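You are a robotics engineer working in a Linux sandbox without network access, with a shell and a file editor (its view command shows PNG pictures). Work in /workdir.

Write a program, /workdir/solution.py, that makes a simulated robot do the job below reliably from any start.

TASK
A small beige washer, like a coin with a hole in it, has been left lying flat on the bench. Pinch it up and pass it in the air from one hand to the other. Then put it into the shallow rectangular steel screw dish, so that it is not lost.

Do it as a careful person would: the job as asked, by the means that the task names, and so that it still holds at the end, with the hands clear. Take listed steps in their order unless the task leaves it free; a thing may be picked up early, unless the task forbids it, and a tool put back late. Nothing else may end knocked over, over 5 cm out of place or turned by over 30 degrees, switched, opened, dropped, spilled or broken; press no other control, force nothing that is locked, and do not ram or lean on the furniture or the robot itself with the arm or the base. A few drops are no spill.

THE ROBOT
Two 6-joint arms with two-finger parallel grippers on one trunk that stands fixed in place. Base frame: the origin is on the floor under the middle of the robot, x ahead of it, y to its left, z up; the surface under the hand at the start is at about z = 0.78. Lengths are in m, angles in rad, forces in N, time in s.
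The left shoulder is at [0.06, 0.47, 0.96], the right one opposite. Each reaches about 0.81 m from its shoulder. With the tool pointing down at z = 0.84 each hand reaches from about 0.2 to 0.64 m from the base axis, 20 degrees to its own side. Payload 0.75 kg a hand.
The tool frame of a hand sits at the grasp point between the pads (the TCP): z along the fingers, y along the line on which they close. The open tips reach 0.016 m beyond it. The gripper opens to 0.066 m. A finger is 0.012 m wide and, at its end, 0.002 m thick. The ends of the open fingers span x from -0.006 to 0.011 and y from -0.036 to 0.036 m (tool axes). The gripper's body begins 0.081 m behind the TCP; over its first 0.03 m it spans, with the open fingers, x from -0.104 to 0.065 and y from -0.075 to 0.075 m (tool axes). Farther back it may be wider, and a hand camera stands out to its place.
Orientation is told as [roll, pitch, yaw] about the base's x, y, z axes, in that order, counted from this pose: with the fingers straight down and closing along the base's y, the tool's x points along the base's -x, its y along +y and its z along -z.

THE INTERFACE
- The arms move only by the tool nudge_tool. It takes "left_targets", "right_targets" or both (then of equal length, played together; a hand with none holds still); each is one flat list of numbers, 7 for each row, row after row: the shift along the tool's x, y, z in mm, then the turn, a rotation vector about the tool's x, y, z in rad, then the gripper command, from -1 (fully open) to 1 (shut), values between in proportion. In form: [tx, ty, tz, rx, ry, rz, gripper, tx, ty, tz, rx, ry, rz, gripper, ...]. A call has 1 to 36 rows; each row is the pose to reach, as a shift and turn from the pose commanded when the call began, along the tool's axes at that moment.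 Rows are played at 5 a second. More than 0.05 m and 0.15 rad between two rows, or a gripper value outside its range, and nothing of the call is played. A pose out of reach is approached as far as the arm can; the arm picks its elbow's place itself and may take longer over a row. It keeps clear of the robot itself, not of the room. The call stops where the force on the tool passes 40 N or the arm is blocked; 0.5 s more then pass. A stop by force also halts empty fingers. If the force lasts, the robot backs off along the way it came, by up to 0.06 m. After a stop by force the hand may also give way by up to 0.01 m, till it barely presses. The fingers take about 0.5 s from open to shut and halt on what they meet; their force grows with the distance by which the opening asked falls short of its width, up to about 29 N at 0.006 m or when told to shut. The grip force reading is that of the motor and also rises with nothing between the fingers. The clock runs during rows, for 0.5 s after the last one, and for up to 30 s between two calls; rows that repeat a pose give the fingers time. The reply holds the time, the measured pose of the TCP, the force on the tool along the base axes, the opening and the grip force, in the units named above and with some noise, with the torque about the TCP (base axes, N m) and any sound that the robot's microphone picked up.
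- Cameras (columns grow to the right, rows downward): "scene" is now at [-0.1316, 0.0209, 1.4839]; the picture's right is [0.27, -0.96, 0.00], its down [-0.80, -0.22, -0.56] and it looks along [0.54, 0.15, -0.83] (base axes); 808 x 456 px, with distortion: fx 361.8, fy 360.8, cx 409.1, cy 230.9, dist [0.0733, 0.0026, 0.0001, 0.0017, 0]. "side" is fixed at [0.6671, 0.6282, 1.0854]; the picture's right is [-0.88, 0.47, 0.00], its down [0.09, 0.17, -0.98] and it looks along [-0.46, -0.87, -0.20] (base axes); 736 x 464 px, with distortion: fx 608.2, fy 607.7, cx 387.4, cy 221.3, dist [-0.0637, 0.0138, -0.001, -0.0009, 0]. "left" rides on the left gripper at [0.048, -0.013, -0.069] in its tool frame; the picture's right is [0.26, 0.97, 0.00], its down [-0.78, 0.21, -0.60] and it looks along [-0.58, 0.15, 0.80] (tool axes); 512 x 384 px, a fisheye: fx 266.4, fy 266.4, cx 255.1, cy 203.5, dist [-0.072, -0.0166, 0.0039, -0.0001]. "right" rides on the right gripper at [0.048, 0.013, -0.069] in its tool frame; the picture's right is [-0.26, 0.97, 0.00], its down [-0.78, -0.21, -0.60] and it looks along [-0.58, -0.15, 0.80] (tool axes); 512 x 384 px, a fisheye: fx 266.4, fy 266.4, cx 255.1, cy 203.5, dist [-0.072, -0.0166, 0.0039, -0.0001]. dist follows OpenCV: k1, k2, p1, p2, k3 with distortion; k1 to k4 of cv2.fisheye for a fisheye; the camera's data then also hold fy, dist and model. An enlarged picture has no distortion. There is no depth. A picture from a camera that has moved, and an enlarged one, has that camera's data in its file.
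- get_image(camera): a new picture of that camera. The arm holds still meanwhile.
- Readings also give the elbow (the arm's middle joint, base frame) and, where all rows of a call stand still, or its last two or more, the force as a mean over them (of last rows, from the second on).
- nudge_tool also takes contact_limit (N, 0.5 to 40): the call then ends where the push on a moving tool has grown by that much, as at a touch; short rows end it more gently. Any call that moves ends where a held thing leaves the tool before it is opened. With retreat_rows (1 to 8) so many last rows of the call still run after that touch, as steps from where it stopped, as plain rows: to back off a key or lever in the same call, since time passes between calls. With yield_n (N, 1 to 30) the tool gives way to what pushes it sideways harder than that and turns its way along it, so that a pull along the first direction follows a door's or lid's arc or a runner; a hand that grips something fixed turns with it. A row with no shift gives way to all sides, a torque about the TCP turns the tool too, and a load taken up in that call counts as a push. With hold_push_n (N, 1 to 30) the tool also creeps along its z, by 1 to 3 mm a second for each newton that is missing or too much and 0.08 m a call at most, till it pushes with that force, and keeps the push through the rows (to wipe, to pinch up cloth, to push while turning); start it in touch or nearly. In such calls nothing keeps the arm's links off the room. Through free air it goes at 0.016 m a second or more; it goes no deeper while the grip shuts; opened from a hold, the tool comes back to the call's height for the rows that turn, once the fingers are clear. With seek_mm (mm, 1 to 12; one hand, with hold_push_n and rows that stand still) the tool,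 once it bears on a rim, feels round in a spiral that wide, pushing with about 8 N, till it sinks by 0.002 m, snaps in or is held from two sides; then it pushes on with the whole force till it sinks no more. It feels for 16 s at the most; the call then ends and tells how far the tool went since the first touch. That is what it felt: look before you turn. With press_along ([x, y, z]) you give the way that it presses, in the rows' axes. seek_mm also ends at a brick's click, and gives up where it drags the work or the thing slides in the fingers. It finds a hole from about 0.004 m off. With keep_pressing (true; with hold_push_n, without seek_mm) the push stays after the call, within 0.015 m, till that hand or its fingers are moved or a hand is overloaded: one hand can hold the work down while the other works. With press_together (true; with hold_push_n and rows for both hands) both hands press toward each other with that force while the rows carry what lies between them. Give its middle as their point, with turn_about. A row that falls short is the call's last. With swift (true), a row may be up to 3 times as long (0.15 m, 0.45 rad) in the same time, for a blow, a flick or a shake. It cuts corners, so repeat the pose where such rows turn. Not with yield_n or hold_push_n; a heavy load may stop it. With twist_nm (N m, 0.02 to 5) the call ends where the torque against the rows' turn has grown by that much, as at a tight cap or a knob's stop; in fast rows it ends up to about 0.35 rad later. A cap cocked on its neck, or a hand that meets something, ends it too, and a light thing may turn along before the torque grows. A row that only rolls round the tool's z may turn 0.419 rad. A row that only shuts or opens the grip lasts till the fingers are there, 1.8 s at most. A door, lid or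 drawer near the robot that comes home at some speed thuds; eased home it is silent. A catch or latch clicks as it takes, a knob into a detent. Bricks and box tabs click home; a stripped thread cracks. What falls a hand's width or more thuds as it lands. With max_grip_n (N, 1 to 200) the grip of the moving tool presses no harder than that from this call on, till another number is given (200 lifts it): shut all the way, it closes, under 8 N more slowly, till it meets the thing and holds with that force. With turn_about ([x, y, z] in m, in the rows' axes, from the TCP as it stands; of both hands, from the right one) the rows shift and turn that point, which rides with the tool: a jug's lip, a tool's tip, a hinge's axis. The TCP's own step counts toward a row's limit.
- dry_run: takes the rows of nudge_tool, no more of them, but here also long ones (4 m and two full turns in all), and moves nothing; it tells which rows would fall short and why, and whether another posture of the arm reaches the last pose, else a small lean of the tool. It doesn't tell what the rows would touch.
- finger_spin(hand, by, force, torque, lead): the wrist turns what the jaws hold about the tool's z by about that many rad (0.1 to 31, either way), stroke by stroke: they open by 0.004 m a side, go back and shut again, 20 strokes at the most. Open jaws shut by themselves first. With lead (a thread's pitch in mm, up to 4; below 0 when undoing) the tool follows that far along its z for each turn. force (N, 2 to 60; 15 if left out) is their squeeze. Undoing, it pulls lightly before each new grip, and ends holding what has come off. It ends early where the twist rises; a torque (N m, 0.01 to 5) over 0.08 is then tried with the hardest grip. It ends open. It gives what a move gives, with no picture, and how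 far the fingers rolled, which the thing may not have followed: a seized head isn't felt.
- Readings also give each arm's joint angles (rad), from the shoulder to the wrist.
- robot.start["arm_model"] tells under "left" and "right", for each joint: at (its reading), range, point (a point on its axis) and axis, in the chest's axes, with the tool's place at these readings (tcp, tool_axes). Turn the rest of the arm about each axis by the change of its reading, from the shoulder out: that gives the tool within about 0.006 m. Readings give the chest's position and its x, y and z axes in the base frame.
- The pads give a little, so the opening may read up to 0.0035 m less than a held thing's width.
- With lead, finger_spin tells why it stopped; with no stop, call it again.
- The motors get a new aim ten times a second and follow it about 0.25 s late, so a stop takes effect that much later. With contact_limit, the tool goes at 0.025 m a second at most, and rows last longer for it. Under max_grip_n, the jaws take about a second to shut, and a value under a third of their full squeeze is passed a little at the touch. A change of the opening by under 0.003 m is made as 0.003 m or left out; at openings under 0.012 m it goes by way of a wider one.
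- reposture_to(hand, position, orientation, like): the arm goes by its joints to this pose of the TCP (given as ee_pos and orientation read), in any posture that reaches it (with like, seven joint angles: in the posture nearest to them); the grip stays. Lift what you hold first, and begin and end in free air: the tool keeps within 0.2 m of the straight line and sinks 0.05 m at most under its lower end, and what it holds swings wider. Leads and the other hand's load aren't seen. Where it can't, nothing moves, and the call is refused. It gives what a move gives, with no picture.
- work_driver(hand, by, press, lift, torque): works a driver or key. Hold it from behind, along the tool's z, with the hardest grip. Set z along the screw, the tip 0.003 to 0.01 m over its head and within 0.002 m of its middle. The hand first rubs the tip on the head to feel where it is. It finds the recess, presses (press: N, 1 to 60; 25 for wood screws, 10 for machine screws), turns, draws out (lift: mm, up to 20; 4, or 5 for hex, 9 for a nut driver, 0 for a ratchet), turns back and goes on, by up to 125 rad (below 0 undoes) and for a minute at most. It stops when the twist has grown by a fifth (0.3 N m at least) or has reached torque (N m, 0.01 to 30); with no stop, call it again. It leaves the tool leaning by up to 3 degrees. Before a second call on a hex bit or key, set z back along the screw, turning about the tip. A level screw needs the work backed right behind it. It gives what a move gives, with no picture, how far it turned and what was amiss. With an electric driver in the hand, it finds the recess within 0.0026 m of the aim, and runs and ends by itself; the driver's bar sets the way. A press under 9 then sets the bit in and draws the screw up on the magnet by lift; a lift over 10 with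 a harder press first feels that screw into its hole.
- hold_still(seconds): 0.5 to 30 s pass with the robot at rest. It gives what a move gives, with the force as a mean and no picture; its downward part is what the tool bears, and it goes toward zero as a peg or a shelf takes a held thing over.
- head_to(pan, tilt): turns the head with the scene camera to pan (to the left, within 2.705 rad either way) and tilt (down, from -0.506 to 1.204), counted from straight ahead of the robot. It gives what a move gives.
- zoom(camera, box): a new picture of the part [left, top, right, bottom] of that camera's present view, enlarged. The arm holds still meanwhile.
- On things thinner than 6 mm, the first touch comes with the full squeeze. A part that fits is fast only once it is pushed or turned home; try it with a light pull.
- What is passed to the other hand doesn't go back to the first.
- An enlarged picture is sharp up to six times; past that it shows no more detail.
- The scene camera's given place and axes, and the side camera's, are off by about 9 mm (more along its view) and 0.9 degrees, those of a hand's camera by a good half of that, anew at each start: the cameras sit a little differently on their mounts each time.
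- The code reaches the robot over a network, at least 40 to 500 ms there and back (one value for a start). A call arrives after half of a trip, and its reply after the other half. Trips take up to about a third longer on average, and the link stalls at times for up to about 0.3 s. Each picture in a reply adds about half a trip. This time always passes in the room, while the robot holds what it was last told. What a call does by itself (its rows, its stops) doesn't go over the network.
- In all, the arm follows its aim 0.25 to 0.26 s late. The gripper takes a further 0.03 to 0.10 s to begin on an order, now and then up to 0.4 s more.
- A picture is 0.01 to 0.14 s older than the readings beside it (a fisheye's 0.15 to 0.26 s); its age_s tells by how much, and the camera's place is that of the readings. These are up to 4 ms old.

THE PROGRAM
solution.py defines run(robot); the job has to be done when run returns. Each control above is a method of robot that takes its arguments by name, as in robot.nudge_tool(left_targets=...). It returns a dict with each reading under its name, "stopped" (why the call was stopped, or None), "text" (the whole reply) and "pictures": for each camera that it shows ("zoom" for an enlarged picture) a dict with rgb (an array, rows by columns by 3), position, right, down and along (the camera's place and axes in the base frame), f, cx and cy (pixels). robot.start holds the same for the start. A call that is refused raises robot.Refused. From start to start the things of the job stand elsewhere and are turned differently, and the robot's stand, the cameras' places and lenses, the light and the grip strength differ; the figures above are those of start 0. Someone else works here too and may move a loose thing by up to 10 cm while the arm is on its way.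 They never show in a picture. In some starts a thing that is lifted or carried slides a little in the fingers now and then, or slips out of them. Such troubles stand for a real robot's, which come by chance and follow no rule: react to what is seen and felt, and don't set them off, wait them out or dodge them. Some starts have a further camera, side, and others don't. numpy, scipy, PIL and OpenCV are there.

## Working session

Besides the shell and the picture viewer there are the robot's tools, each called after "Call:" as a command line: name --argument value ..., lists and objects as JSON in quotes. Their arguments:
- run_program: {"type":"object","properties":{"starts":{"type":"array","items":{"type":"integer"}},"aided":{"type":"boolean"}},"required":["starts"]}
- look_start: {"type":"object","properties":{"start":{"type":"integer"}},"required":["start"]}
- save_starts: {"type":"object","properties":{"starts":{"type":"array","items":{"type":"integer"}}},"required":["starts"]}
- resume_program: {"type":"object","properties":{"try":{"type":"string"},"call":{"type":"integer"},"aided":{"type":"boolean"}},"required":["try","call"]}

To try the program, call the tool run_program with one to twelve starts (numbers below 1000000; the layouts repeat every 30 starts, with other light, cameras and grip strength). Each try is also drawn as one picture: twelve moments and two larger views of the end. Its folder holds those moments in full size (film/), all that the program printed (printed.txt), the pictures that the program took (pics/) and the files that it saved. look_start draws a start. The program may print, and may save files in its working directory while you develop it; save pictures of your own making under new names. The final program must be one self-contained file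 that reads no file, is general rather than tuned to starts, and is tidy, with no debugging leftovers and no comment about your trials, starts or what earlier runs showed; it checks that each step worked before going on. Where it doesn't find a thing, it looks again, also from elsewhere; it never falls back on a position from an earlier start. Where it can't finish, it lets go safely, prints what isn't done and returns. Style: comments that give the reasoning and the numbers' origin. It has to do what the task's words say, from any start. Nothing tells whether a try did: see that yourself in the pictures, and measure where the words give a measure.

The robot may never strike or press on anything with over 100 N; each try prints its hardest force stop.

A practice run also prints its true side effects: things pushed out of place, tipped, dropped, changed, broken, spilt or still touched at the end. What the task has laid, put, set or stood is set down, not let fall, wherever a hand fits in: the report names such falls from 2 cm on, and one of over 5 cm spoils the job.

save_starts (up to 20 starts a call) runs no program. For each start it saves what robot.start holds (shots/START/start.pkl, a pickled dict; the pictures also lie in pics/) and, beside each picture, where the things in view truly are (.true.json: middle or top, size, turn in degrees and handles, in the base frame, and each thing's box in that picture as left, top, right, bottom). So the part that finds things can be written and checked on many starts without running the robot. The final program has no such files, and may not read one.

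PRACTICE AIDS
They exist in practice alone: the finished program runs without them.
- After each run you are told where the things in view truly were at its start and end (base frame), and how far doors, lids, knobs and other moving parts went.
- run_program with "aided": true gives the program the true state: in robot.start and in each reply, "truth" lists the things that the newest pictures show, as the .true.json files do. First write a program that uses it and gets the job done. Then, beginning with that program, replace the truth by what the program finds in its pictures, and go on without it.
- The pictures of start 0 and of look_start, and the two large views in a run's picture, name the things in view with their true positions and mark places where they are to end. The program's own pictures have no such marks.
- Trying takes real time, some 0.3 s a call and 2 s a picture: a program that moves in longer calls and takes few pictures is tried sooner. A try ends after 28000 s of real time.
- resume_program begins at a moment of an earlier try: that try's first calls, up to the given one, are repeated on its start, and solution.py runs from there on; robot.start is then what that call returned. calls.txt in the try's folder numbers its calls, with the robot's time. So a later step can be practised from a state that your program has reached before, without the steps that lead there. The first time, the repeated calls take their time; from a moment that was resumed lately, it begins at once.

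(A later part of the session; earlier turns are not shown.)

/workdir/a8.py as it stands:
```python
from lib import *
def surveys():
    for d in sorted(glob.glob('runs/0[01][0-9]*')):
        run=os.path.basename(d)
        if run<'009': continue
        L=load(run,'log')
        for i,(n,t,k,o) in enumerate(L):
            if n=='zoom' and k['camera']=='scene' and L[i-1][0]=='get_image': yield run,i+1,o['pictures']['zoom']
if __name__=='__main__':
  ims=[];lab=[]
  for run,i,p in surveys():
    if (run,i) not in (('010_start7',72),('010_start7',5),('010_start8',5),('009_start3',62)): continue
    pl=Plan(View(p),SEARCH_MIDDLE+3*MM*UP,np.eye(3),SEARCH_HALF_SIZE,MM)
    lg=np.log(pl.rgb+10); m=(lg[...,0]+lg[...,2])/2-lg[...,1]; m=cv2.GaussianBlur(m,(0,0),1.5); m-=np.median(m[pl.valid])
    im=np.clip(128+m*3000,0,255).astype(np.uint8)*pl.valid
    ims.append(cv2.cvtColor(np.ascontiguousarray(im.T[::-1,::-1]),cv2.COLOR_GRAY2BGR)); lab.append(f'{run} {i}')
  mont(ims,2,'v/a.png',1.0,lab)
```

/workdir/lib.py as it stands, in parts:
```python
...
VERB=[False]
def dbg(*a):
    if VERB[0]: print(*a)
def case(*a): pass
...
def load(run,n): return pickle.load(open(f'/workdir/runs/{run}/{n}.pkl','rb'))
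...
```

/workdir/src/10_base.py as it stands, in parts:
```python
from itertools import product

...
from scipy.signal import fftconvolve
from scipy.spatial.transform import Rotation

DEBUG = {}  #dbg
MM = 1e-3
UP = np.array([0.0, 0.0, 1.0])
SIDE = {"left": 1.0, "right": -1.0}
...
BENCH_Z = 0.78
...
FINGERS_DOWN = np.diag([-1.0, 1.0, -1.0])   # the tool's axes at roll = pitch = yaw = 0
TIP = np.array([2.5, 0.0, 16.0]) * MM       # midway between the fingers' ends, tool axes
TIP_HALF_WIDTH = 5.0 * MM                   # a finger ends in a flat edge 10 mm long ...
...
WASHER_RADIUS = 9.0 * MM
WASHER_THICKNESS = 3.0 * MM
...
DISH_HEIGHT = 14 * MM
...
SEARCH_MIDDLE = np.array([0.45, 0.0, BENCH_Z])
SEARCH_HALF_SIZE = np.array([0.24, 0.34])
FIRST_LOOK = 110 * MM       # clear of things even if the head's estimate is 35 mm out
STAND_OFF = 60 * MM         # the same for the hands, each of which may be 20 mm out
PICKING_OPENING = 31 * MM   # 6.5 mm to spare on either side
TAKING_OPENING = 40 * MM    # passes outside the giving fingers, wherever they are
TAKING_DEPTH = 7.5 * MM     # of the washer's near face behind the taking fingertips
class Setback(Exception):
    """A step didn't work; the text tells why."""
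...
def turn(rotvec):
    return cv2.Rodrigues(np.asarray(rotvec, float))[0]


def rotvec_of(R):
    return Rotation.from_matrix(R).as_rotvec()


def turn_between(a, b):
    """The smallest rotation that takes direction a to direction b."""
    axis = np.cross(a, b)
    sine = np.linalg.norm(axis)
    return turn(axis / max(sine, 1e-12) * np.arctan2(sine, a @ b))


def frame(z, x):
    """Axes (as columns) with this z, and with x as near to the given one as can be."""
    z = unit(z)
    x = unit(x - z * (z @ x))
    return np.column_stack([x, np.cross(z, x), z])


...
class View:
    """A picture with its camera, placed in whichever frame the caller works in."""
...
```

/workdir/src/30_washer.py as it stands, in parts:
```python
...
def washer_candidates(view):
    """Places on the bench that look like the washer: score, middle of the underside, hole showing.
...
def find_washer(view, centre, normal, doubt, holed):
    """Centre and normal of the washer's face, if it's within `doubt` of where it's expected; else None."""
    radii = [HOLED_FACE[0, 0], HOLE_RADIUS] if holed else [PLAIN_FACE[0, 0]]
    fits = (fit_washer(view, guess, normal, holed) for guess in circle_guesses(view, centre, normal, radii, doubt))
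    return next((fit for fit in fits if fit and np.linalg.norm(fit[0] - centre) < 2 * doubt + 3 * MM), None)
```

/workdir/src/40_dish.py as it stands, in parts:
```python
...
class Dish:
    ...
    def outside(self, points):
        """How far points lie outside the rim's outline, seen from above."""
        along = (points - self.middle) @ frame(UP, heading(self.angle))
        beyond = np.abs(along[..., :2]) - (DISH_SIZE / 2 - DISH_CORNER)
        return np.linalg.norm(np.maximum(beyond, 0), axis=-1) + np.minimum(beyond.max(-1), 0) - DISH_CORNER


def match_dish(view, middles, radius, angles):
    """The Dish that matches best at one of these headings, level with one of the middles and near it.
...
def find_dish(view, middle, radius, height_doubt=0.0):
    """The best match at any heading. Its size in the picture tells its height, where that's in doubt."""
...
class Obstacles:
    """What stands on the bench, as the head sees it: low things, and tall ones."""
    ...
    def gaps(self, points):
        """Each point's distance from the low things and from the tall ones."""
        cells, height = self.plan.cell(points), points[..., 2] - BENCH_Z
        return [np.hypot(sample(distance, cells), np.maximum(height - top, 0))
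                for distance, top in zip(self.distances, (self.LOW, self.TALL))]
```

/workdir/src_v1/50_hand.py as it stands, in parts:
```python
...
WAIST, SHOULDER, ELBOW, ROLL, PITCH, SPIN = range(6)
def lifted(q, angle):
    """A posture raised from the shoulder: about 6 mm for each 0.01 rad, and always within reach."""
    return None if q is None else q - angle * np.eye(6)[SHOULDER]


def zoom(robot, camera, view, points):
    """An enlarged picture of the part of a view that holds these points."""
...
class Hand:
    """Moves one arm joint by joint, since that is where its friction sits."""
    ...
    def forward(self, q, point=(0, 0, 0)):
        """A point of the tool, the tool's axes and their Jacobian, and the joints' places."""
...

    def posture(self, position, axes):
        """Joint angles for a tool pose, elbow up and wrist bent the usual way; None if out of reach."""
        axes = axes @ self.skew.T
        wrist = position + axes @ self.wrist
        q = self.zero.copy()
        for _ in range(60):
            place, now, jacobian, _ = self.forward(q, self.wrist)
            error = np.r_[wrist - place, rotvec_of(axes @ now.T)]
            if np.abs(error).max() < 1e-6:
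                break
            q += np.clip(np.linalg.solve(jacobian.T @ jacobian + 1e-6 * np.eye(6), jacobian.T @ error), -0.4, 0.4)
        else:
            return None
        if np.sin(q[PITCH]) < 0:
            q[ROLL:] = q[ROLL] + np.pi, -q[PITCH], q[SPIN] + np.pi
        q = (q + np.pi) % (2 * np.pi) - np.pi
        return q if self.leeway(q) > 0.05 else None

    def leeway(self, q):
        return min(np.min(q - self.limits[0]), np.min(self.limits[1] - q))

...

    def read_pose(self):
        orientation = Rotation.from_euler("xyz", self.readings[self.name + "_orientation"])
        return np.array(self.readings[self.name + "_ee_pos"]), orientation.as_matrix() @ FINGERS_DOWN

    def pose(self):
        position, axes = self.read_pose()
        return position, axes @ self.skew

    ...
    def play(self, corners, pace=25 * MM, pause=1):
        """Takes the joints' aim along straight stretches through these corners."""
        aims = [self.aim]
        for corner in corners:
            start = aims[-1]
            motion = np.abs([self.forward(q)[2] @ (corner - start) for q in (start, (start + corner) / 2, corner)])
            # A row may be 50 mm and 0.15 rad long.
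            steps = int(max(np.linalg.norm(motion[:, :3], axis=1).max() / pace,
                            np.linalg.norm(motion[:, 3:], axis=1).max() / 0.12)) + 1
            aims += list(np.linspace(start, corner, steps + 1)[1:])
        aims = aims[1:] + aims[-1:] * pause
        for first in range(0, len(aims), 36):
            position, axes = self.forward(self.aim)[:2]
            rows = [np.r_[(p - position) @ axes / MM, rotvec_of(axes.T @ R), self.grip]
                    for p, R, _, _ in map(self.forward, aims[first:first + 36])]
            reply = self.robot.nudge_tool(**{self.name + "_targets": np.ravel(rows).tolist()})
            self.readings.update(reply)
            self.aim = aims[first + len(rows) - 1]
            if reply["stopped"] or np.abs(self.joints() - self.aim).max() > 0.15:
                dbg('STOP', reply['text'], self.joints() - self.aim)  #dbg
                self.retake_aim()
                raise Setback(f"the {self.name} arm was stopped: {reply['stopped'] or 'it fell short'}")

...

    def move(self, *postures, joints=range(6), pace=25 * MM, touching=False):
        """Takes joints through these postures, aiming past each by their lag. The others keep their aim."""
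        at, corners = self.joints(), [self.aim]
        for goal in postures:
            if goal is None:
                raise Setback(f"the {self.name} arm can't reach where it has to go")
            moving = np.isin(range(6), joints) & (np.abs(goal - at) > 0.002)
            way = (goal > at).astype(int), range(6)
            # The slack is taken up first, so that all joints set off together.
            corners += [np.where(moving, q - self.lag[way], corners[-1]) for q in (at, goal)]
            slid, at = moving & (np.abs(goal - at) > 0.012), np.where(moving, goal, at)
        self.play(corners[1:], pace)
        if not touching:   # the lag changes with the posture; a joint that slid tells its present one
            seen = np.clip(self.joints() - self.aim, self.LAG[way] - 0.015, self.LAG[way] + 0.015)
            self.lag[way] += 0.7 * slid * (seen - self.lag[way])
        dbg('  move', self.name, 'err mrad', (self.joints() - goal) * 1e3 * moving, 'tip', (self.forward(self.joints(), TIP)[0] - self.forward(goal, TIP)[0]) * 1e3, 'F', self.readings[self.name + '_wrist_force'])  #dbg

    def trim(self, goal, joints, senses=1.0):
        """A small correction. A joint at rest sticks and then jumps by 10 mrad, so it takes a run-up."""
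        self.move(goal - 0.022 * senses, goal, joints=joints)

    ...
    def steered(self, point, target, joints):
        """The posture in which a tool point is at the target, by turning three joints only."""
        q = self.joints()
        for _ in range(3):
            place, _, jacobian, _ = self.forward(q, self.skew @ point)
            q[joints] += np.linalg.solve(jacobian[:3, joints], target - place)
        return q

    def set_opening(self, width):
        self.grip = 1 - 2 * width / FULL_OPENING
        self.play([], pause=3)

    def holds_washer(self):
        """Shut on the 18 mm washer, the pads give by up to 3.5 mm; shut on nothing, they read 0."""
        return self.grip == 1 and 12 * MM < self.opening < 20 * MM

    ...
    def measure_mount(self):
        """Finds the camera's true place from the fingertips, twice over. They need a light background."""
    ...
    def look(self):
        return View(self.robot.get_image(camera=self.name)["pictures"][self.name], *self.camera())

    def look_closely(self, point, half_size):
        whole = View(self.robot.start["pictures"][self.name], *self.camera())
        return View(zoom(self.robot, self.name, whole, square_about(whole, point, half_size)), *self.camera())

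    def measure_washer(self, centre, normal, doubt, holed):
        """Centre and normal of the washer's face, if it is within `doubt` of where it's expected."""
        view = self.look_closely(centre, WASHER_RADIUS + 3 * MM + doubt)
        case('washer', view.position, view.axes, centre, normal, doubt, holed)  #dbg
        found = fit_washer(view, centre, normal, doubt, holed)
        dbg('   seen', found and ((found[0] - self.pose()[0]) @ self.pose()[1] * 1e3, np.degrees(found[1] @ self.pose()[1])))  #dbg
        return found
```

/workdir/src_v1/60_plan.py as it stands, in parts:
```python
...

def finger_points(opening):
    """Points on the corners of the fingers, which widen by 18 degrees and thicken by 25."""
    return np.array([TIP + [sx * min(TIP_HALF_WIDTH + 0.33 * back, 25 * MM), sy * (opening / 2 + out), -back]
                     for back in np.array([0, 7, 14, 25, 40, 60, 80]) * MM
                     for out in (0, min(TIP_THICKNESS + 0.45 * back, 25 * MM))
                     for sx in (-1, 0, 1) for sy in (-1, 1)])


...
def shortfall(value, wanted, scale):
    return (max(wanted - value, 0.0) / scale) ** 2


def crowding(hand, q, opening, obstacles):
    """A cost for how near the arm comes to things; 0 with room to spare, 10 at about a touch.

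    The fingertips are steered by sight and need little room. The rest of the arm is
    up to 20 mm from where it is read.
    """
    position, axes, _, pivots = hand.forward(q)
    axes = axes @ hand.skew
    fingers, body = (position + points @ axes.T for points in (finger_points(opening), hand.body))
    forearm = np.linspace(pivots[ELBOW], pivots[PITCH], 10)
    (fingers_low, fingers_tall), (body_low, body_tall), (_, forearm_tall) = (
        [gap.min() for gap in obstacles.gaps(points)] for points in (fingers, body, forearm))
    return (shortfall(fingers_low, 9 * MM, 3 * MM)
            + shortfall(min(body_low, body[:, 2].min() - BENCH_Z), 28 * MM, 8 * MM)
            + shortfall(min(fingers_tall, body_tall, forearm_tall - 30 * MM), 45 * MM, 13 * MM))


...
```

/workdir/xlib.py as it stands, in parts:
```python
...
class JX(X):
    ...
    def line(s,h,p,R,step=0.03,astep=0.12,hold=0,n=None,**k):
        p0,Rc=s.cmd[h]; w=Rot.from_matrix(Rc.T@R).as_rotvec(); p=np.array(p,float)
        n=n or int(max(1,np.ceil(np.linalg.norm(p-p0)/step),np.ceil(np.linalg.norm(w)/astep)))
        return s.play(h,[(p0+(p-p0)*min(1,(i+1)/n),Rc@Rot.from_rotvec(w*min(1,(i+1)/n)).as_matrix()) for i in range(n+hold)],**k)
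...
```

View /workdir/v/a.png

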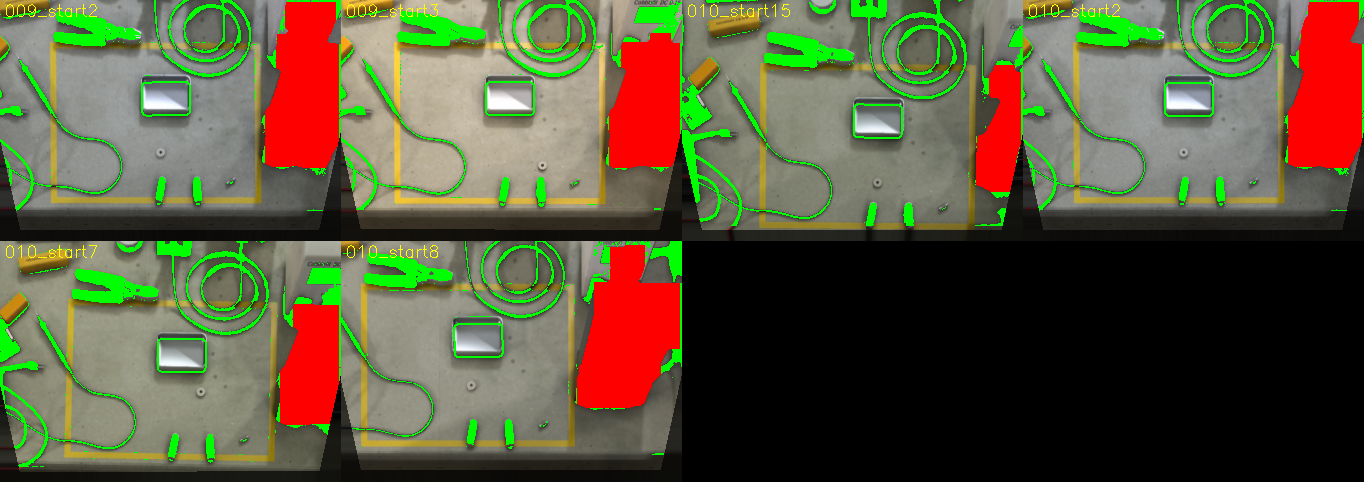

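```bash
cd /workdir && python3 - <<'E'
s=open('src/50_hand.py').read()
a=s.index('    def posture(self'); b=s.index('    def leeway')
s=s[:a]+'''    def solve(self, position, axes, q):
        """Joint angles near q at which the tool is read in this pose; None if there are none."""
        wrist = position + axes @ self.wrist
        for _ in range(60):
            place, now, jacobian, _ = self.forward(q, self.wrist)
            error = np.r_[wrist - place, rotvec_of(axes @ now.T)]
            if np.abs(error).max() < 1e-6:
                return q
            q = q + np.clip(np.linalg.solve(jacobian.T @ jacobian + 1e-6 * np.eye(6), jacobian.T @ error), -0.4, 0.4)
        return None

    def posture(self, position, axes):
        """Joint angles for a true tool pose; None if out of reach.

        The wrist always bends the same way, so no move passes through its straight position,
        where the robot would choose the joint angles differently.
        """
        q = self.solve(position, axes @ self.skew.T, self.zero)
        if q is None:
            return None
        if np.sin(q[PITCH]) < 0:
            q = q * [1, 1, 1, 1, -1, 1] + np.array([0, 0, 0, 1, 0, 1]) * np.pi
        q = (q + np.pi) % (2 * np.pi) - np.pi
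        return q if self.leeway(q) > 0.05 and q[PITCH] > 0.2 else None

'''+s[b:]
a=s.index('            if reply["stopped"] or np.abs'); b=s.index('    def move(self')
s=s[:a]+'''            if "the commanded pose is now the measured" in reply["text"]:
                self.aim = self.joints()
            elif reply["stopped"] or np.abs(self.joints() - self.aim).max() > 0.15:
                dbg('STOP', reply['stopped'], self.joints() - self.aim)  #dbg
                self.retake_aim()
                raise Setback(f"the {self.name} arm didn't finish its move: {reply['stopped'] or 'it fell short'}")
            elif "out of reach" in reply["text"]:
                # A tool that bears on something and is turned over 0.05 rad off its aim counts as
                # out of reach: the robot keeps the aim's position and takes over the measured axes.
                aim = self.solve(self.forward(self.aim)[0], self.read_pose()[1], self.aim)
                dbg('SHORT', reply['text'][reply['text'].find('out of reach'):][:170], aim - self.aim)  #dbg
                self.aim = self.joints() if aim is None else aim
            if reply["stopped"]:
                raise Setback(f"the {self.name} arm was stopped: {reply['stopped']}")

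    def retake_aim(self):
        """Where the aim is unknown, a move to a given pose, a little higher, sets it anew."""
        self.aim = lifted(self.joints(), 0.06)
        position, axes = self.forward(self.aim)[:2]
        orientation = Rotation.from_matrix(axes @ FINGERS_DOWN).as_euler("xyz")
        try:
            self.readings.update(self.robot.reposture_to(
                hand=self.name, position=position.tolist(), orientation=orientation.tolist(),
                like=np.insert(self.aim, 2, 0.0).tolist()))
        except self.robot.Refused:
            self.aim = self.joints() - self.lag.mean(0)

'''+s[b:]
a=s.index('    def measure_washer')
s=s[:a]+'''    def measure_washer(self, centre, normal, doubt, holed):
        """Centre and normal of the washer's face, if it is within `doubt` of where it's expected."""
        view = self.look_closely(centre, WASHER_RADIUS + 3 * MM + doubt)
        case('washer', view.position, view.axes, centre, normal, doubt, holed)  #dbg
        found = find_washer(view, centre, normal, doubt, holed)
        dbg('   seen', found and ((found[0] - self.pose()[0]) @ self.pose()[1] * 1e3, np.degrees(found[1] @ self.pose()[1]), (found[0] - centre) * 1e3))  #dbg
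        return found

'''
s=s.replace('''    def read_pose(self):''','''    def tip_height(self):
        return self.forward(self.joints(), TIP)[0][2] - BENCH_Z

    def read_pose(self):''')
open('src/50_hand.py','w').write(s)

s=open('src/10_base.py').read()
s=s.replace("STAND_OFF = 60 * MM         # the same for the hands, each of which may be 20 mm out","STAND_OFF = 70 * MM         # the same for the hands, each of which may be 25 mm out")
open('src/10_base.py','w').write(s)

s=open('src/60_plan.py').read()
a=s.index('def crowding')
s=s[:a]+'''def hand_points(hand, q, opening):
    """The points of a hand's fingers and of its body, and its forearm's middle line, in a posture."""
    position, axes, _, pivots = hand.forward(q)
    fingers, body = (position + points @ (axes @ hand.skew).T for points in (finger_points(opening), hand.body))
    return fingers, body, np.linspace(pivots[ELBOW], pivots[PITCH], 10)


def crowding(hand, q, opening, obstacles):
    """A cost for how near the arm comes to things; 0 with room to spare, about TOUCHING at a touch.

    The fingertips are steered by sight and need little room. The rest of the arm is
    up to 20 mm from where it is read, and the forearm is 60 mm thick.
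    """
    fingers, body, forearm = hand_points(hand, q, opening)
    (fingers_low, fingers_tall), (body_low, body_tall), (_, forearm_tall) = (
        [gap.min() for gap in obstacles.gaps(points)] for points in (fingers, body, forearm))
    return (shortfall(fingers_low, 9 * MM, 3 * MM)
            + shortfall(min(body_low, body[:, 2].min() - BENCH_Z), 28 * MM, 8 * MM)
            + shortfall(min(fingers_tall, body_tall, forearm_tall - 30 * MM), 45 * MM, 13 * MM))


class Reach:
    """A way to hold the hand down at the bench: turned by yaw, leaning about the closing line."""

    def __init__(self, yaw, lean):
        self.yaw, self.lean = yaw, lean
        self.axes = turn(yaw * UP) @ FINGERS_DOWN @ turn([0, lean, 0])
        # A leaning finger stands on a corner, and only the pad next to that reaches the washer.
        side = -1.0 if lean > 0 else 1.0
        inward = 1.2 * MM + (TIP_HALF_WIDTH - 1.2 * MM) * max(0.0, 1 - abs(lean) / np.radians(22))
        # The point of the tool that is to stand on the bench, under the washer's middle.
        self.foot = TIP + [side * TIP_HALF_WIDTH, 0, 0] - side * inward * turn([0, -lean, 0])[:, 0]

    def position(self, spot, back=0.0):
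        """The TCP's place with the foot on the spot, or drawn back from it along the fingers.

        Drawn back, it also leaves the spot a little to the camera's side, clear of the fingers.
        """
        return spot - self.axes @ (self.foot + [0.15 * back, 0, back])

    def posture(self, hand, spot, back=0.0):
        return hand.posture(self.position(spot, back), self.axes)


def choose_reach(hand, spot, obstacles, failed=()):
    """The easiest Reach to a spot on the bench, and its cost. It avoids the yaws that have failed."""
    best = (np.inf, None)
    leans = sorted(np.radians(np.arange(-40, 31, 5)), key=abs)
    for lean, yaw in product(leans, np.radians(np.arange(0, 360, 15))):
        reach = Reach(yaw, lean)
        # With the camera's side down it sees the washer square-on, and tells its tilt less well.
        cost = (lean / np.radians(12 if lean > 0 else 18)) ** 2 + 2 * sum(np.cos(yaw - other) > 0.9 for other in failed)
        # Near full stretch the arm is at its softest, and there is no room to correct.
        stretch = max(hand.stretch(reach.position(spot, back), reach.axes) for back in (0, FIRST_LOOK))
        cost += shortfall(-stretch, -0.55, 0.017)
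        if cost >= best[0] or stretch > 0.6:
            continue
        postures = [reach.posture(hand, spot, back) for back in (0, FIRST_LOOK)]
        if any(q is None for q in postures):
            continue
        for q in postures:
            cost += crowding(hand, q, PICKING_OPENING, obstacles) + shortfall(hand.leeway(q), 0.4, 0.2)
        cost += 0.05 * postures[0][SPIN] ** 2
        if cost < best[0]:
            best = (cost, reach)
    return best


def travel(hand, goal, obstacles, other, pace=25 * MM):
    """Moves to a posture, lifted from the shoulder on the way by as little as keeps it clear."""
    if goal is None:
        raise Setback(f"the {hand.name} arm can't reach where it has to go")
    if hand.tip_height() < 50 * MM:
        hand.lift(0.12)
    others = np.concatenate(hand_points(other, other.joints(), other.opening))

    def risk(q):
        between = cdist(np.concatenate(hand_points(hand, q, hand.opening)), others).min()
        return (crowding(hand, q, hand.opening, obstacles) + shortfall(between, 60 * MM, 18 * MM)
                + shortfall(hand.forward(q, TIP)[0][2], BENCH_Z + 50 * MM, 15 * MM))

    start, ways = hand.joints(), []
    for lift in (0.0, 0.1, 0.2, 0.35, 0.5):
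        corners = [start, lifted(start, lift), lifted(goal, lift), goal]
        path = np.concatenate([np.linspace(a, b, int(np.abs(b - a).max() / 0.08) + 2) for a, b in zip(corners, corners[1:])])
        if min(map(hand.leeway, path)) > 0.02:
            ways.append((max(map(risk, path)) + lift, corners[1:] if lift else [goal]))
    cost, way = min(ways, key=lambda way: way[0], default=(np.inf, None))
    dbg('  travel', hand.name, [round(w[0], 1) for w in ways], 'ends', risk(start), risk(goal), goal)  #dbg
    if cost > risk(start) + 0.7 * TOUCHING:
        raise Setback(f"there is no clear way for the {hand.name} arm")
    hand.move(*way, pace=pace)


def choose_meeting(giver, taker, held, normal, obstacles):
    """Where the hands meet: the giver's posture there, and the taker's axes.

    They meet tip to tip along the washer's axis, their closing lines at right angles, so
    that each has two free sides of the rim. `held` and `normal` tell where the washer
    is in the giver's tool frame. Lower is better, in case it slips.
    """
    toward_taker = np.array([0, -SIDE[giver.name], 0])
    best = (np.inf, None, None)
    for height, x, y, roll in product((0.18, 0.22, 0.27), (0.33, 0.38), np.arange(-0.16, 0.17, 0.04), (-1, 1)):
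        place = np.array([x, y, BENCH_Z + height])
        # Both cameras look from above, one from either side.
        giver_axes = frame(toward_taker, UP + [roll, 0, 0]) @ frame(-normal, np.eye(3)[0]).T
        taker_axes = frame(-toward_taker, UP - [roll, 0, 0])
        postures = [(hand, hand.posture(place - axes @ (point + [0, 0, back]), axes))
                    for hand, axes, point in ((giver, giver_axes, held), (taker, taker_axes, TIP))
                    for back in (0, STAND_OFF)]
        if any(q is None for _, q in postures):
            continue
        # The wrists need room to turn, and must be bent for their roll to move the fingertips.
        cost = 8 * height + sum(crowding(hand, q, TAKING_OPENING, obstacles) + shortfall(hand.leeway(q), 0.6, 0.2)
                                + shortfall(q[PITCH], 0.7, 0.2) for hand, q in postures)
        if cost < best[0]:
            best = (cost, postures[0][1], taker_axes)
            DEBUG['meeting'] = (cost, height, x, y, roll)  #dbg
    dbg('   meeting', DEBUG.get('meeting'))  #dbg
    if best[0] > TOUCHING:
        raise Setback("there is no free place for the hands to meet")
    return best[1:]

'''
s=s.replace('''def finger_points(opening):''','''TOUCHING = 10.0   # the scale of the costs below


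def finger_points(opening):''')
open('src/60_plan.py','w').write(s)
s=open('src/10_base.py').read()
s=s.replace("from scipy.spatial.transform","from scipy.spatial.distance import cdist\nfrom scipy.spatial.transform")
open('src/10_base.py','w').write(s)
E
cat > src/70_job.py <<'E'

# --------------------------------------------------------------------------
# The job
# --------------------------------------------------------------------------

class Job:
    """Each step checks its result and raises Setback if it's wrong; `run` then goes on from what is so."""

    ATTEMPTS = 10

    def __init__(self, robot):
        self.robot = robot
        readings = dict(robot.start)
        self.hands = [Hand(robot, readings, name) for name in SIDE]
        self.obstacles = self.dish = None
        self.washer = None    # where it lies: the middle of its underside
        self.holed = True     # whether the face toward the hand that picks or holds it shows the hole
        self.held = None      # in the holding hand's tool frame: that face's middle and normal
        self.taker = None     # the hand that it has been passed to
        self.laid = False     # whether that hand has let go of it on the dish's floor
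        self.misses = []      # picks that have failed: the place and the hand's yaw

    def other(self, hand):
        return self.hands[hand is self.hands[0]]

    def holder(self):
        return next((hand for hand in self.hands if hand.holds_washer()), None)

    def travel(self, hand, goal, pace=25 * MM):
        travel(hand, goal, self.obstacles, self.other(hand), pace)

    def park(self, hand):
        """Takes a hand up and aside, out of the head's view and the other hand's way."""
        goal = hand.posture(np.array([0.25, 0.3 * SIDE[hand.name], 1.1]), FINGERS_DOWN)
        if self.obstacles is None:   # nothing is known yet, so it rises first
            position, axes = hand.pose()
            hand.move(hand.posture(np.r_[position[:2], 1.1], axes), goal, pace=40 * MM)
        elif np.abs(goal - hand.joints()).max() > 0.1:
            self.travel(hand, goal, pace=40 * MM)

    def calibrate(self, hand):
        """Measures a hand camera's mount, over different parts of the bench till that works."""
        for x, y in ((0.35, 0.06), (0.33, -0.02), (0.29, 0.12), (0.39, 0.12)):
            if hand.mount is None:
                self.travel(hand, hand.posture(np.array([x, y * SIDE[hand.name], 0.99]), FINGERS_DOWN), 40 * MM)
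                hand.measure_mount()
        if hand.mount is None:
            raise Setback(f"the {hand.name} camera doesn't make out its fingertips")

    # ---- Finding things ----

    def head_view(self):
        """The part of the bench that's in reach, enlarged: about 1 mm a pixel."""
        self.robot.head_to(pan=0.0, tilt=0.95)
        whole = View(self.robot.get_image(camera="scene")["pictures"]["scene"])
        corners = np.array([[1, 1, 0], [1, -1, 0], [-0.8, 0.9, 0], [-0.8, -0.9, 0]]) * np.r_[SEARCH_HALF_SIZE, 0]
        return View(zoom(self.robot, "scene", whole, SEARCH_MIDDLE + corners))

    def hand_views(self):
        """Views of the bench from the hands, which see behind what hides a thing from the head."""
        for hand in self.hands:
            for x, y in ((0.36, 0.0), (0.46, 0.17), (0.3, 0.22)):
                self.calibrate(hand)
                self.travel(hand, hand.posture(np.array([x, y * SIDE[hand.name], 1.04]), FINGERS_DOWN), 40 * MM)
                yield hand.look()
            self.park(hand)

    def failed_yaws(self, place):
        return [yaw for spot, yaw in self.misses if np.linalg.norm((spot - place)[:2]) < 15 * MM]

    def survey(self):
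        """Finds the dish, the washer and the obstacles, with empty hands."""
        for hand in self.hands:
            self.park(hand)
        overview = self.head_view()
        case('survey')  #dbg
        self.obstacles = Obstacles(overview)
        dishes, washers = [], []
        for view in chain([overview], self.hand_views()):
            dishes.append(find_dish(view, SEARCH_MIDDLE + DISH_HEIGHT * UP, 0.26))
            # Stains and loops of lead score up to 0.65. A place counts less for each miss there.
            washers += [(score * 0.85 ** len(self.failed_yaws(place)), place, holed)
                        for score, place, holed in washer_candidates(view)]
            self.dish = max(dishes, key=lambda dish: dish.match)
            score, self.washer, self.holed = max(washers, key=lambda washer: washer[0], default=(0, None, True))
            dbg('survey', sorted(washers, key=lambda w: -w[0])[:3], self.dish.match, self.dish.middle * 1e3, np.degrees(self.dish.angle))  #dbg
            if self.dish.match > 0.5 and score > 0.75:
                break
        self.obstacles = Obstacles(overview, self.dish, self.washer)
        if self.dish.match < 0.35 or score < 0.5:
            raise Setback(f"the {'washer' if score < 0.5 else 'dish'} isn't to be seen")

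    def sight_washer(self, hand, doubt):
        """Measures the lying washer from a hand. Its face is level, which shows the hand's true tilt."""
        found = hand.measure_washer(self.washer + WASHER_THICKNESS * UP, UP, doubt, self.holed)
        if found is None:
            raise Setback("the washer is no longer where it was")
        position, axes = hand.pose()
        righting = turn_between(found[1], UP)
        skew = hand.skew @ axes.T @ righting @ axes
        if np.linalg.norm(rotvec_of(skew)) > np.radians(12):   # twice what the readings may be off by
            raise Setback("the washer doesn't lie flat")
        hand.skew = skew
        self.washer = position + righting @ (found[0] - position) - WASHER_THICKNESS * UP

    def sight_dish(self, hand):
        """Finds the dish from a hand that is high enough to see all of it."""
        view = hand.look()
        case('dish', view.position, view.axes, self.dish.middle, self.dish.angle)  #dbg
        dish = find_dish(view, np.r_[self.dish.middle[:2], BENCH_Z + DISH_HEIGHT], 0.14, 24 * MM)
        dbg('dish', dish.match, dish.middle * 1e3, np.degrees(dish.angle))  #dbg
        if dish.match < 0.45:
            self.relocate_dish(hand)
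            raise Setback("the hand didn't see the dish where it was")
        self.dish = dish

    def confirm_dish(self, hand):
        """Makes sure, from lower down, that no one has moved the dish since it was sighted."""
        view = hand.look()
        case('dish2', view.position, view.axes, self.dish.middle, self.dish.angle)  #dbg
        same = match_dish(view, [self.dish.middle], 9 * MM, self.dish.angle + np.radians(np.arange(-6, 7, 2)))
        best = find_dish(view, self.dish.middle, 0.12)
        dbg('dish2', same.match, (same.middle - self.dish.middle) * 1e3, best.match, (best.middle - self.dish.middle) * 1e3)  #dbg
        if same.match < max(0.25, 0.85 * best.match):
            raise Setback("the dish has been moved")
        self.dish = same

    def relocate_dish(self, hand):
        """Finds the dish with the head again, once this hand is out of its view."""
        self.park(hand)
        dish = find_dish(self.head_view(), SEARCH_MIDDLE + DISH_HEIGHT * UP, 0.26)
        if dish.match > 0.35:
            self.dish = dish

    # ---- Picking up ----

    def choose_picker(self):
        """The hand that picks, and how. Before the pass, the other one should have the easier way to the dish."""
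        failed = self.failed_yaws(self.washer)
        if self.taker:
            cost, reach = choose_reach(self.taker, self.washer, self.obstacles, failed)
            if cost < 3 * TOUCHING:
                return self.taker, reach
        choices = []
        for hand in self.hands:
            cost, reach = choose_reach(hand, self.washer, self.obstacles, failed)
            choices.append((cost + 0.4 * choose_reach(self.other(hand), self.dish.floor, self.obstacles)[0], hand, reach))
        dbg('plans', [(c, h.name, r and np.degrees([r.yaw, r.lean])) for c, h, r in choices])  #dbg
        cost, hand, reach = min(choices, key=lambda choice: choice[0])
        if cost > 4 * TOUCHING:
            raise Setback("no hand can get at the washer")
        return hand, reach

    def pick_up(self):
        seen_at, yaw = self.washer, np.nan
        try:
            hand, reach = self.choose_picker()
            yaw = reach.yaw
            self.calibrate(self.other(hand))
            self.park(self.other(hand))
            self.calibrate(hand)
            self.approach(hand, reach)
            self.land(hand, reach)
            self.pinch(hand)
        except Setback:
            self.misses.append((seen_at, yaw))
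            raise

    def approach(self, hand, reach):
        """Comes down in three stages, each from a closer look, to about 20 mm above the washer."""
        hand.skew = np.eye(3)
        hand.set_opening(PICKING_OPENING)
        self.travel(hand, reach.posture(hand, self.washer, FIRST_LOOK))
        self.sight_washer(hand, 45 * MM)
        hand.move(reach.posture(hand, self.washer, 55 * MM))
        self.sight_washer(hand, 10 * MM)
        hand.move(lifted(reach.posture(hand, self.washer), 0.035))
        self.sight_washer(hand, 8 * MM)

    def land(self, hand, reach):
        """Sets the fingertips on the bench on either side of the washer."""
        for _ in range(5):
            # The last stretch is the shoulder's alone; the wrist makes up for what that would miss.
            for _ in range(4):
                landing = hand.steered(reach.foot, self.washer, [SHOULDER, ROLL, PITCH])
                off = [joint for joint in (ROLL, PITCH) if abs(landing - hand.joints())[joint] > 0.004]
                if not off:
                    break
                hand.trim(landing, off)
            # Aiming 6 mm below the bench presses the tips on it with a few newtons.
            hand.move(lifted(landing, -0.011), joints=[SHOULDER], pace=6 * MM, touching=True)
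            self.sight_washer(hand, 5 * MM)
            position, axes = hand.pose()
            miss = (self.washer - position - axes @ reach.foot) @ frame(UP, axes[:, 0])
            dbg('landed miss', miss * 1e3, 'roll', np.degrees(axes[2, 1]), 'z', self.washer[2], 'lean', np.degrees(reach.lean))  #dbg
            # Within these bounds both pads meet the rim at its widest, over half of its thickness.
            if np.all(np.abs(miss) < np.array([2.2, 3.5, 1.8]) * MM):
                return
            hand.lift(0.03)
            self.sight_washer(hand, 6 * MM)
        raise Setback("the fingertips didn't come down beside the washer")

    def pinch(self, hand):
        position, axes = hand.pose()
        # The fingers centre it between them.
        self.held = (self.washer + WASHER_THICKNESS * UP - position) @ axes * [1, 0, 1], UP @ axes
        self.laid = False
        hand.set_opening(0.0)
        hand.lift(0.1)
        dbg('lifted', hand.opening)  #dbg
        self.check_hold(hand)

    def check_hold(self, hand):
        """Makes sure that the washer is in the fingers, and measures where, in case it slid."""
        if not hand.holds_washer():
            raise Setback(f"the washer isn't in the {hand.name} hand")
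        position, axes = hand.pose()
        found = hand.measure_washer(position + axes @ self.held[0], axes @ self.held[1], 6 * MM, self.holed)
        if found:
            self.held = (found[0] - position) @ axes, found[1] @ axes

    # ---- Passing ----

    def pass_over(self, giver, taker):
        posture, axes = choose_meeting(giver, taker, *self.held, self.obstacles)
        self.park(taker)
        self.travel(giver, posture)
        self.check_hold(giver)
        position, giver_axes = giver.pose()
        normal = -giver_axes @ self.held[1]
        face = position + giver_axes @ self.held[0] + WASHER_THICKNESS * normal
        taker.skew = np.eye(3)
        taker.set_opening(TAKING_OPENING)
        face, normal = self.sight_offer(taker, face, normal, axes)
        try:
            held = self.line_up(taker, face, normal)
            taker.set_opening(0.0)
            dbg('taken', taker.opening, giver.opening)  #dbg
            if not taker.holds_washer():
                raise Setback("the taking hand didn't get hold of the washer")
        except Setback:
            taker.set_opening(TAKING_OPENING)
            self.withdraw(taker)
            raise
        self.taker, self.held, self.holed = taker, held, not self.holed
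        giver.set_opening(TAKING_OPENING)
        self.withdraw(giver)
        self.check_hold(taker)

    def sight_offer(self, taker, face, normal, axes):
        """Finds the washer's free face from the stand-off; a finger may hide it, so from several places."""
        for aside in ([15, 0, 0], [35, 0, 0], [15, 25, 0], [15, -25, 0], [-10, 0, 0]):
            self.travel(taker, taker.posture(face - axes @ (TIP + np.array(aside) * MM + [0, 0, STAND_OFF]), axes))
            found = taker.measure_washer(face, normal, 50 * MM, not self.holed)
            if found:
                return found
        raise Setback("the taking hand doesn't see the washer")

    def line_up(self, taker, face, normal):
        """Brings the open fingers round the offered washer. Returns where that will lie in them."""
        def sight(doubt):
            found = taker.measure_washer(face, normal, doubt, not self.holed)
            if found is None:
                raise Setback("the taking hand has lost sight of the washer")
            return found

        for back in (50 * MM, 28 * MM, 12 * MM):
            axes = frame(-normal, taker.pose()[1][:, 0])
            taker.move(taker.posture(face - axes @ (TIP + [0, 0, back]), axes))
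            face, normal = sight(0.2 * back + 7 * MM)
        # The waist sets the depth and the wrist the rest; the run-ups come from outside.
        point, joints = TIP - [0, 0, TAKING_DEPTH], [WAIST, ROLL, PITCH]
        levers = taker.forward(taker.joints(), point)[2][:3].T
        for _ in range(8):
            goal = taker.steered(point, face, joints)
            off = np.abs(goal - taker.joints()) * np.linalg.norm(levers, axis=1) > 0.8 * MM
            taker.trim(goal, np.nonzero(off)[0], np.copysign(1, levers @ axes[:, 2]))
            face, normal = sight(5 * MM)
            position, axes = taker.pose()
            miss = (face - position) @ axes - point
            dbg('meeting miss', miss * 1e3)  #dbg
            # The soft joints give by this much without a strain on the grip.
            if np.all(np.abs(miss) < np.array([1.4, 1.8, 1.8]) * MM):
                return (point + miss) * [1, 0, 1], normal @ axes
        raise Setback("the hands didn't line up")

    def withdraw(self, hand):
        """Draws an empty hand back along its fingers, then parks it."""
        position, axes = hand.pose()
        hand.move(hand.posture(position - axes[:, 2] * STAND_OFF, axes), pace=12 * MM)
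        self.park(hand)

    # ---- Putting down ----

    def put_down(self, hand):
        cost, reach = choose_reach(hand, self.dish.floor, self.obstacles)
        if reach is None:
            raise Setback("the dish is out of reach")
        self.travel(hand, reach.posture(hand, self.dish.floor, FIRST_LOOK))
        expected = self.dish.middle
        self.sight_dish(hand)
        if np.linalg.norm((self.dish.middle - expected)[:2]) > 35 * MM:
            raise Setback("the dish has been moved")
        self.check_hold(hand)
        # 0.05 rad up, the fingertips are about 15 mm above the rim.
        hand.move(reach.posture(hand, self.dish.floor, 60 * MM), lifted(reach.posture(hand, self.dish.floor), 0.05))
        self.confirm_dish(hand)
        if DEBUG.get('bench'): hand.move(lifted(reach.posture(hand, self.dish.floor + DEBUG['bench']), 0.05)); self.touch_down(hand); hand.set_opening(26 * MM); DEBUG['bench'] = 0; raise Setback('practice')  #dbg
        self.touch_down(hand)
        self.confirm_dish(hand)
        position, axes = hand.pose()
        foot = position + axes @ reach.foot
        dbg('down at', (foot - self.dish.floor) * 1e3, self.dish.outside(foot) * 1e3)  #dbg
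        if self.dish.outside(foot) > -18 * MM or not hand.holds_washer():
            raise Setback("the washer didn't come down well inside the dish")
        hand.set_opening(26 * MM)   # just clear of the washer, and of the rim
        self.laid = True
        hand.lift(0.1)
        self.confirm_dish(hand)
        found = hand.measure_washer(foot + WASHER_THICKNESS * UP, UP, 20 * MM, self.holed)
        dbg('in dish', found and ((found[0] - self.dish.floor) * 1e3, self.dish.outside(found[0]) * 1e3))  #dbg
        if found is None or not self.in_dish(found[0]):
            raise Setback("the washer isn't seen in the dish")

    def in_dish(self, washer):
        return self.dish.outside(washer) < -WASHER_RADIUS

    def touch_down(self, hand):
        """Lowers the fingertips in steps of about 8 mm till something bears them."""
        goal = hand.joints()
        for _ in range(14):
            goal = lifted(goal, -0.014)
            hand.move(goal, joints=[SHOULDER], pace=6 * MM, touching=True)
            if goal[SHOULDER] - hand.joints()[SHOULDER] > 0.016:   # more than friction explains
                return
        raise Setback("the fingertips met nothing on their way down")

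    # ---- The whole ----

    def attempt(self):
        """Does what is left of the job."""
        if self.holder() is None:
            self.survey()
            if self.laid and self.in_dish(self.washer):
                return
            self.pick_up()
        holder = self.holder()
        if holder is not self.taker:
            self.pass_over(holder, self.other(holder))
        self.park(self.other(self.taker))
        self.put_down(self.taker)
        self.park(self.taker)

    def give_up(self):
        """Sets the washer down, in the dish or else where it lay, and takes the hands clear."""
        for spot in ([self.dish.floor, self.washer] if self.holder() else []):
            hand = self.holder()
            with suppress(Setback):
                reach = hand and choose_reach(hand, spot, self.obstacles)[1]
                if reach:
                    self.travel(hand, reach.posture(hand, spot, 60 * MM))
                    self.touch_down(hand)
                    hand.set_opening(26 * MM)
        for hand in self.hands:
            with suppress(Setback):
                self.park(hand)

    def run(self):
        for _ in range(self.ATTEMPTS):
            try:
                self.attempt()
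            except (Setback, self.robot.Refused) as setback:
                print(f"Setback: {setback}.")
                dbg('SETBACK', setback)  #dbg
            else:
                print("Done: the washer was passed from hand to hand and lies in the dish.")
                return
        self.give_up()
        print("Not done: the washer", "was passed, but isn't known to lie in the dish." if self.taker
              else "wasn't passed from hand to hand.")


def run(robot):
    Job(robot).run()
E
sed -i 's/^from itertools import product/from contextlib import suppress\nfrom itertools import chain, product/' src/10_base.py
./build.sh; cat > t_plan.py <<'E'
from a8 import *
class R: pass
VERB[0]=False
for run,i,p in surveys():
    if i>8 or run<'010': continue
    r=R(); r.start=load(run,'start'); J=Job(r); v=View(p)
    d=find_dish(v,SEARCH_MIDDLE+DISH_HEIGHT*UP,0.26); C=washer_candidates(v); ob=Obstacles(v,d,C[0][1])
    for g in (0,1):
        t=time.time(); q,ax=choose_meeting(J.hands[g],J.hands[1-g],np.array([1,0,11.])*MM,np.array([0,0,-1.]),ob)
        print(run,J.hands[g].name,np.array(DEBUG['meeting']),q,'%.1fs'%(time.time()-t))
    for h in J.hands:
        t=time.time(); c,re=choose_reach(h,d.floor,ob); print('   dish',h.name,'%.1f'%c,np.degrees([re.yaw,re.lean]),re.posture(h,d.floor),'%.1fs'%(time.time()-t))
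E
python3 t_plan.py
```

```text
1291 solution.py
010_start15 left [ 1.65  0.18  0.33  0.12 -1.  ] [ 0.48  0.35  2.28  1.99  1.35 -0.33] 1.4s
010_start15 right [1.55 0.18 0.33 0.12 1.  ] [0.95 0.69 1.59 2.31 0.9  1.38] 1.4s
   dish left 4.2 [300. -25.] [ 0.91  0.97  0.93  0.08  0.81 -0.18] 0.2s
   dish right 0.4 [ 45. -10.] [ 0.83  0.84  1.14 -0.01  0.99  0.04] 0.2s
010_start2 left [ 2.16  0.27  0.33  0.08 -1.  ] [ 0.59  0.14  2.16  1.99  1.15 -0.03] 1.4s
010_start2 right [2.13 0.22 0.33 0.16 1.  ] [1.   0.7  1.4  2.24 0.76 1.53] 1.4s
   dish left 2.6 [315. -20.] [ 0.82  0.96  0.94 -0.02  0.9   0.04] 0.2s
   dish right 3.6 [ 45. -25.] [ 0.85  0.95  0.98 -0.04  0.78  0.08] 0.1s
010_start7 left [ 1.88  0.22  0.33  0.16 -1.  ] [ 0.35  0.19  2.34  1.86  1.37 -0.2 ] 1.2s
010_start7 right [1.92 0.22 0.33 0.16 1.  ] [1.   0.7  1.4  2.24 0.76 1.53] 1.0s
   dish left 3.0 [315. -25.] [ 0.9   0.91  1.05 -0.07  0.75  0.16] 0.1s
   dish right 1.1 [ 45. -15.] [ 0.84  0.89  1.05 -0.02  0.94  0.07] 0.1s
010_start8 left [ 2.16  0.27  0.33  0.16 -1.  ] [ 0.35  0.04  2.29  1.82  1.32 -0.01] 1.1s
010_start8 right [2.16 0.27 0.33 0.12 1.  ] [0.95 0.52 1.54 2.16 0.77 1.61] 1.1s
   dish left 0.7 [330. -15.] [ 0.77  0.86  1.11 -0.08  0.92  0.29] 0.2s
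   dish right 12.0 [ 45. -35.] [ 0.91  1.03  0.88 -0.13  0.63  0.21] 0.1s
```

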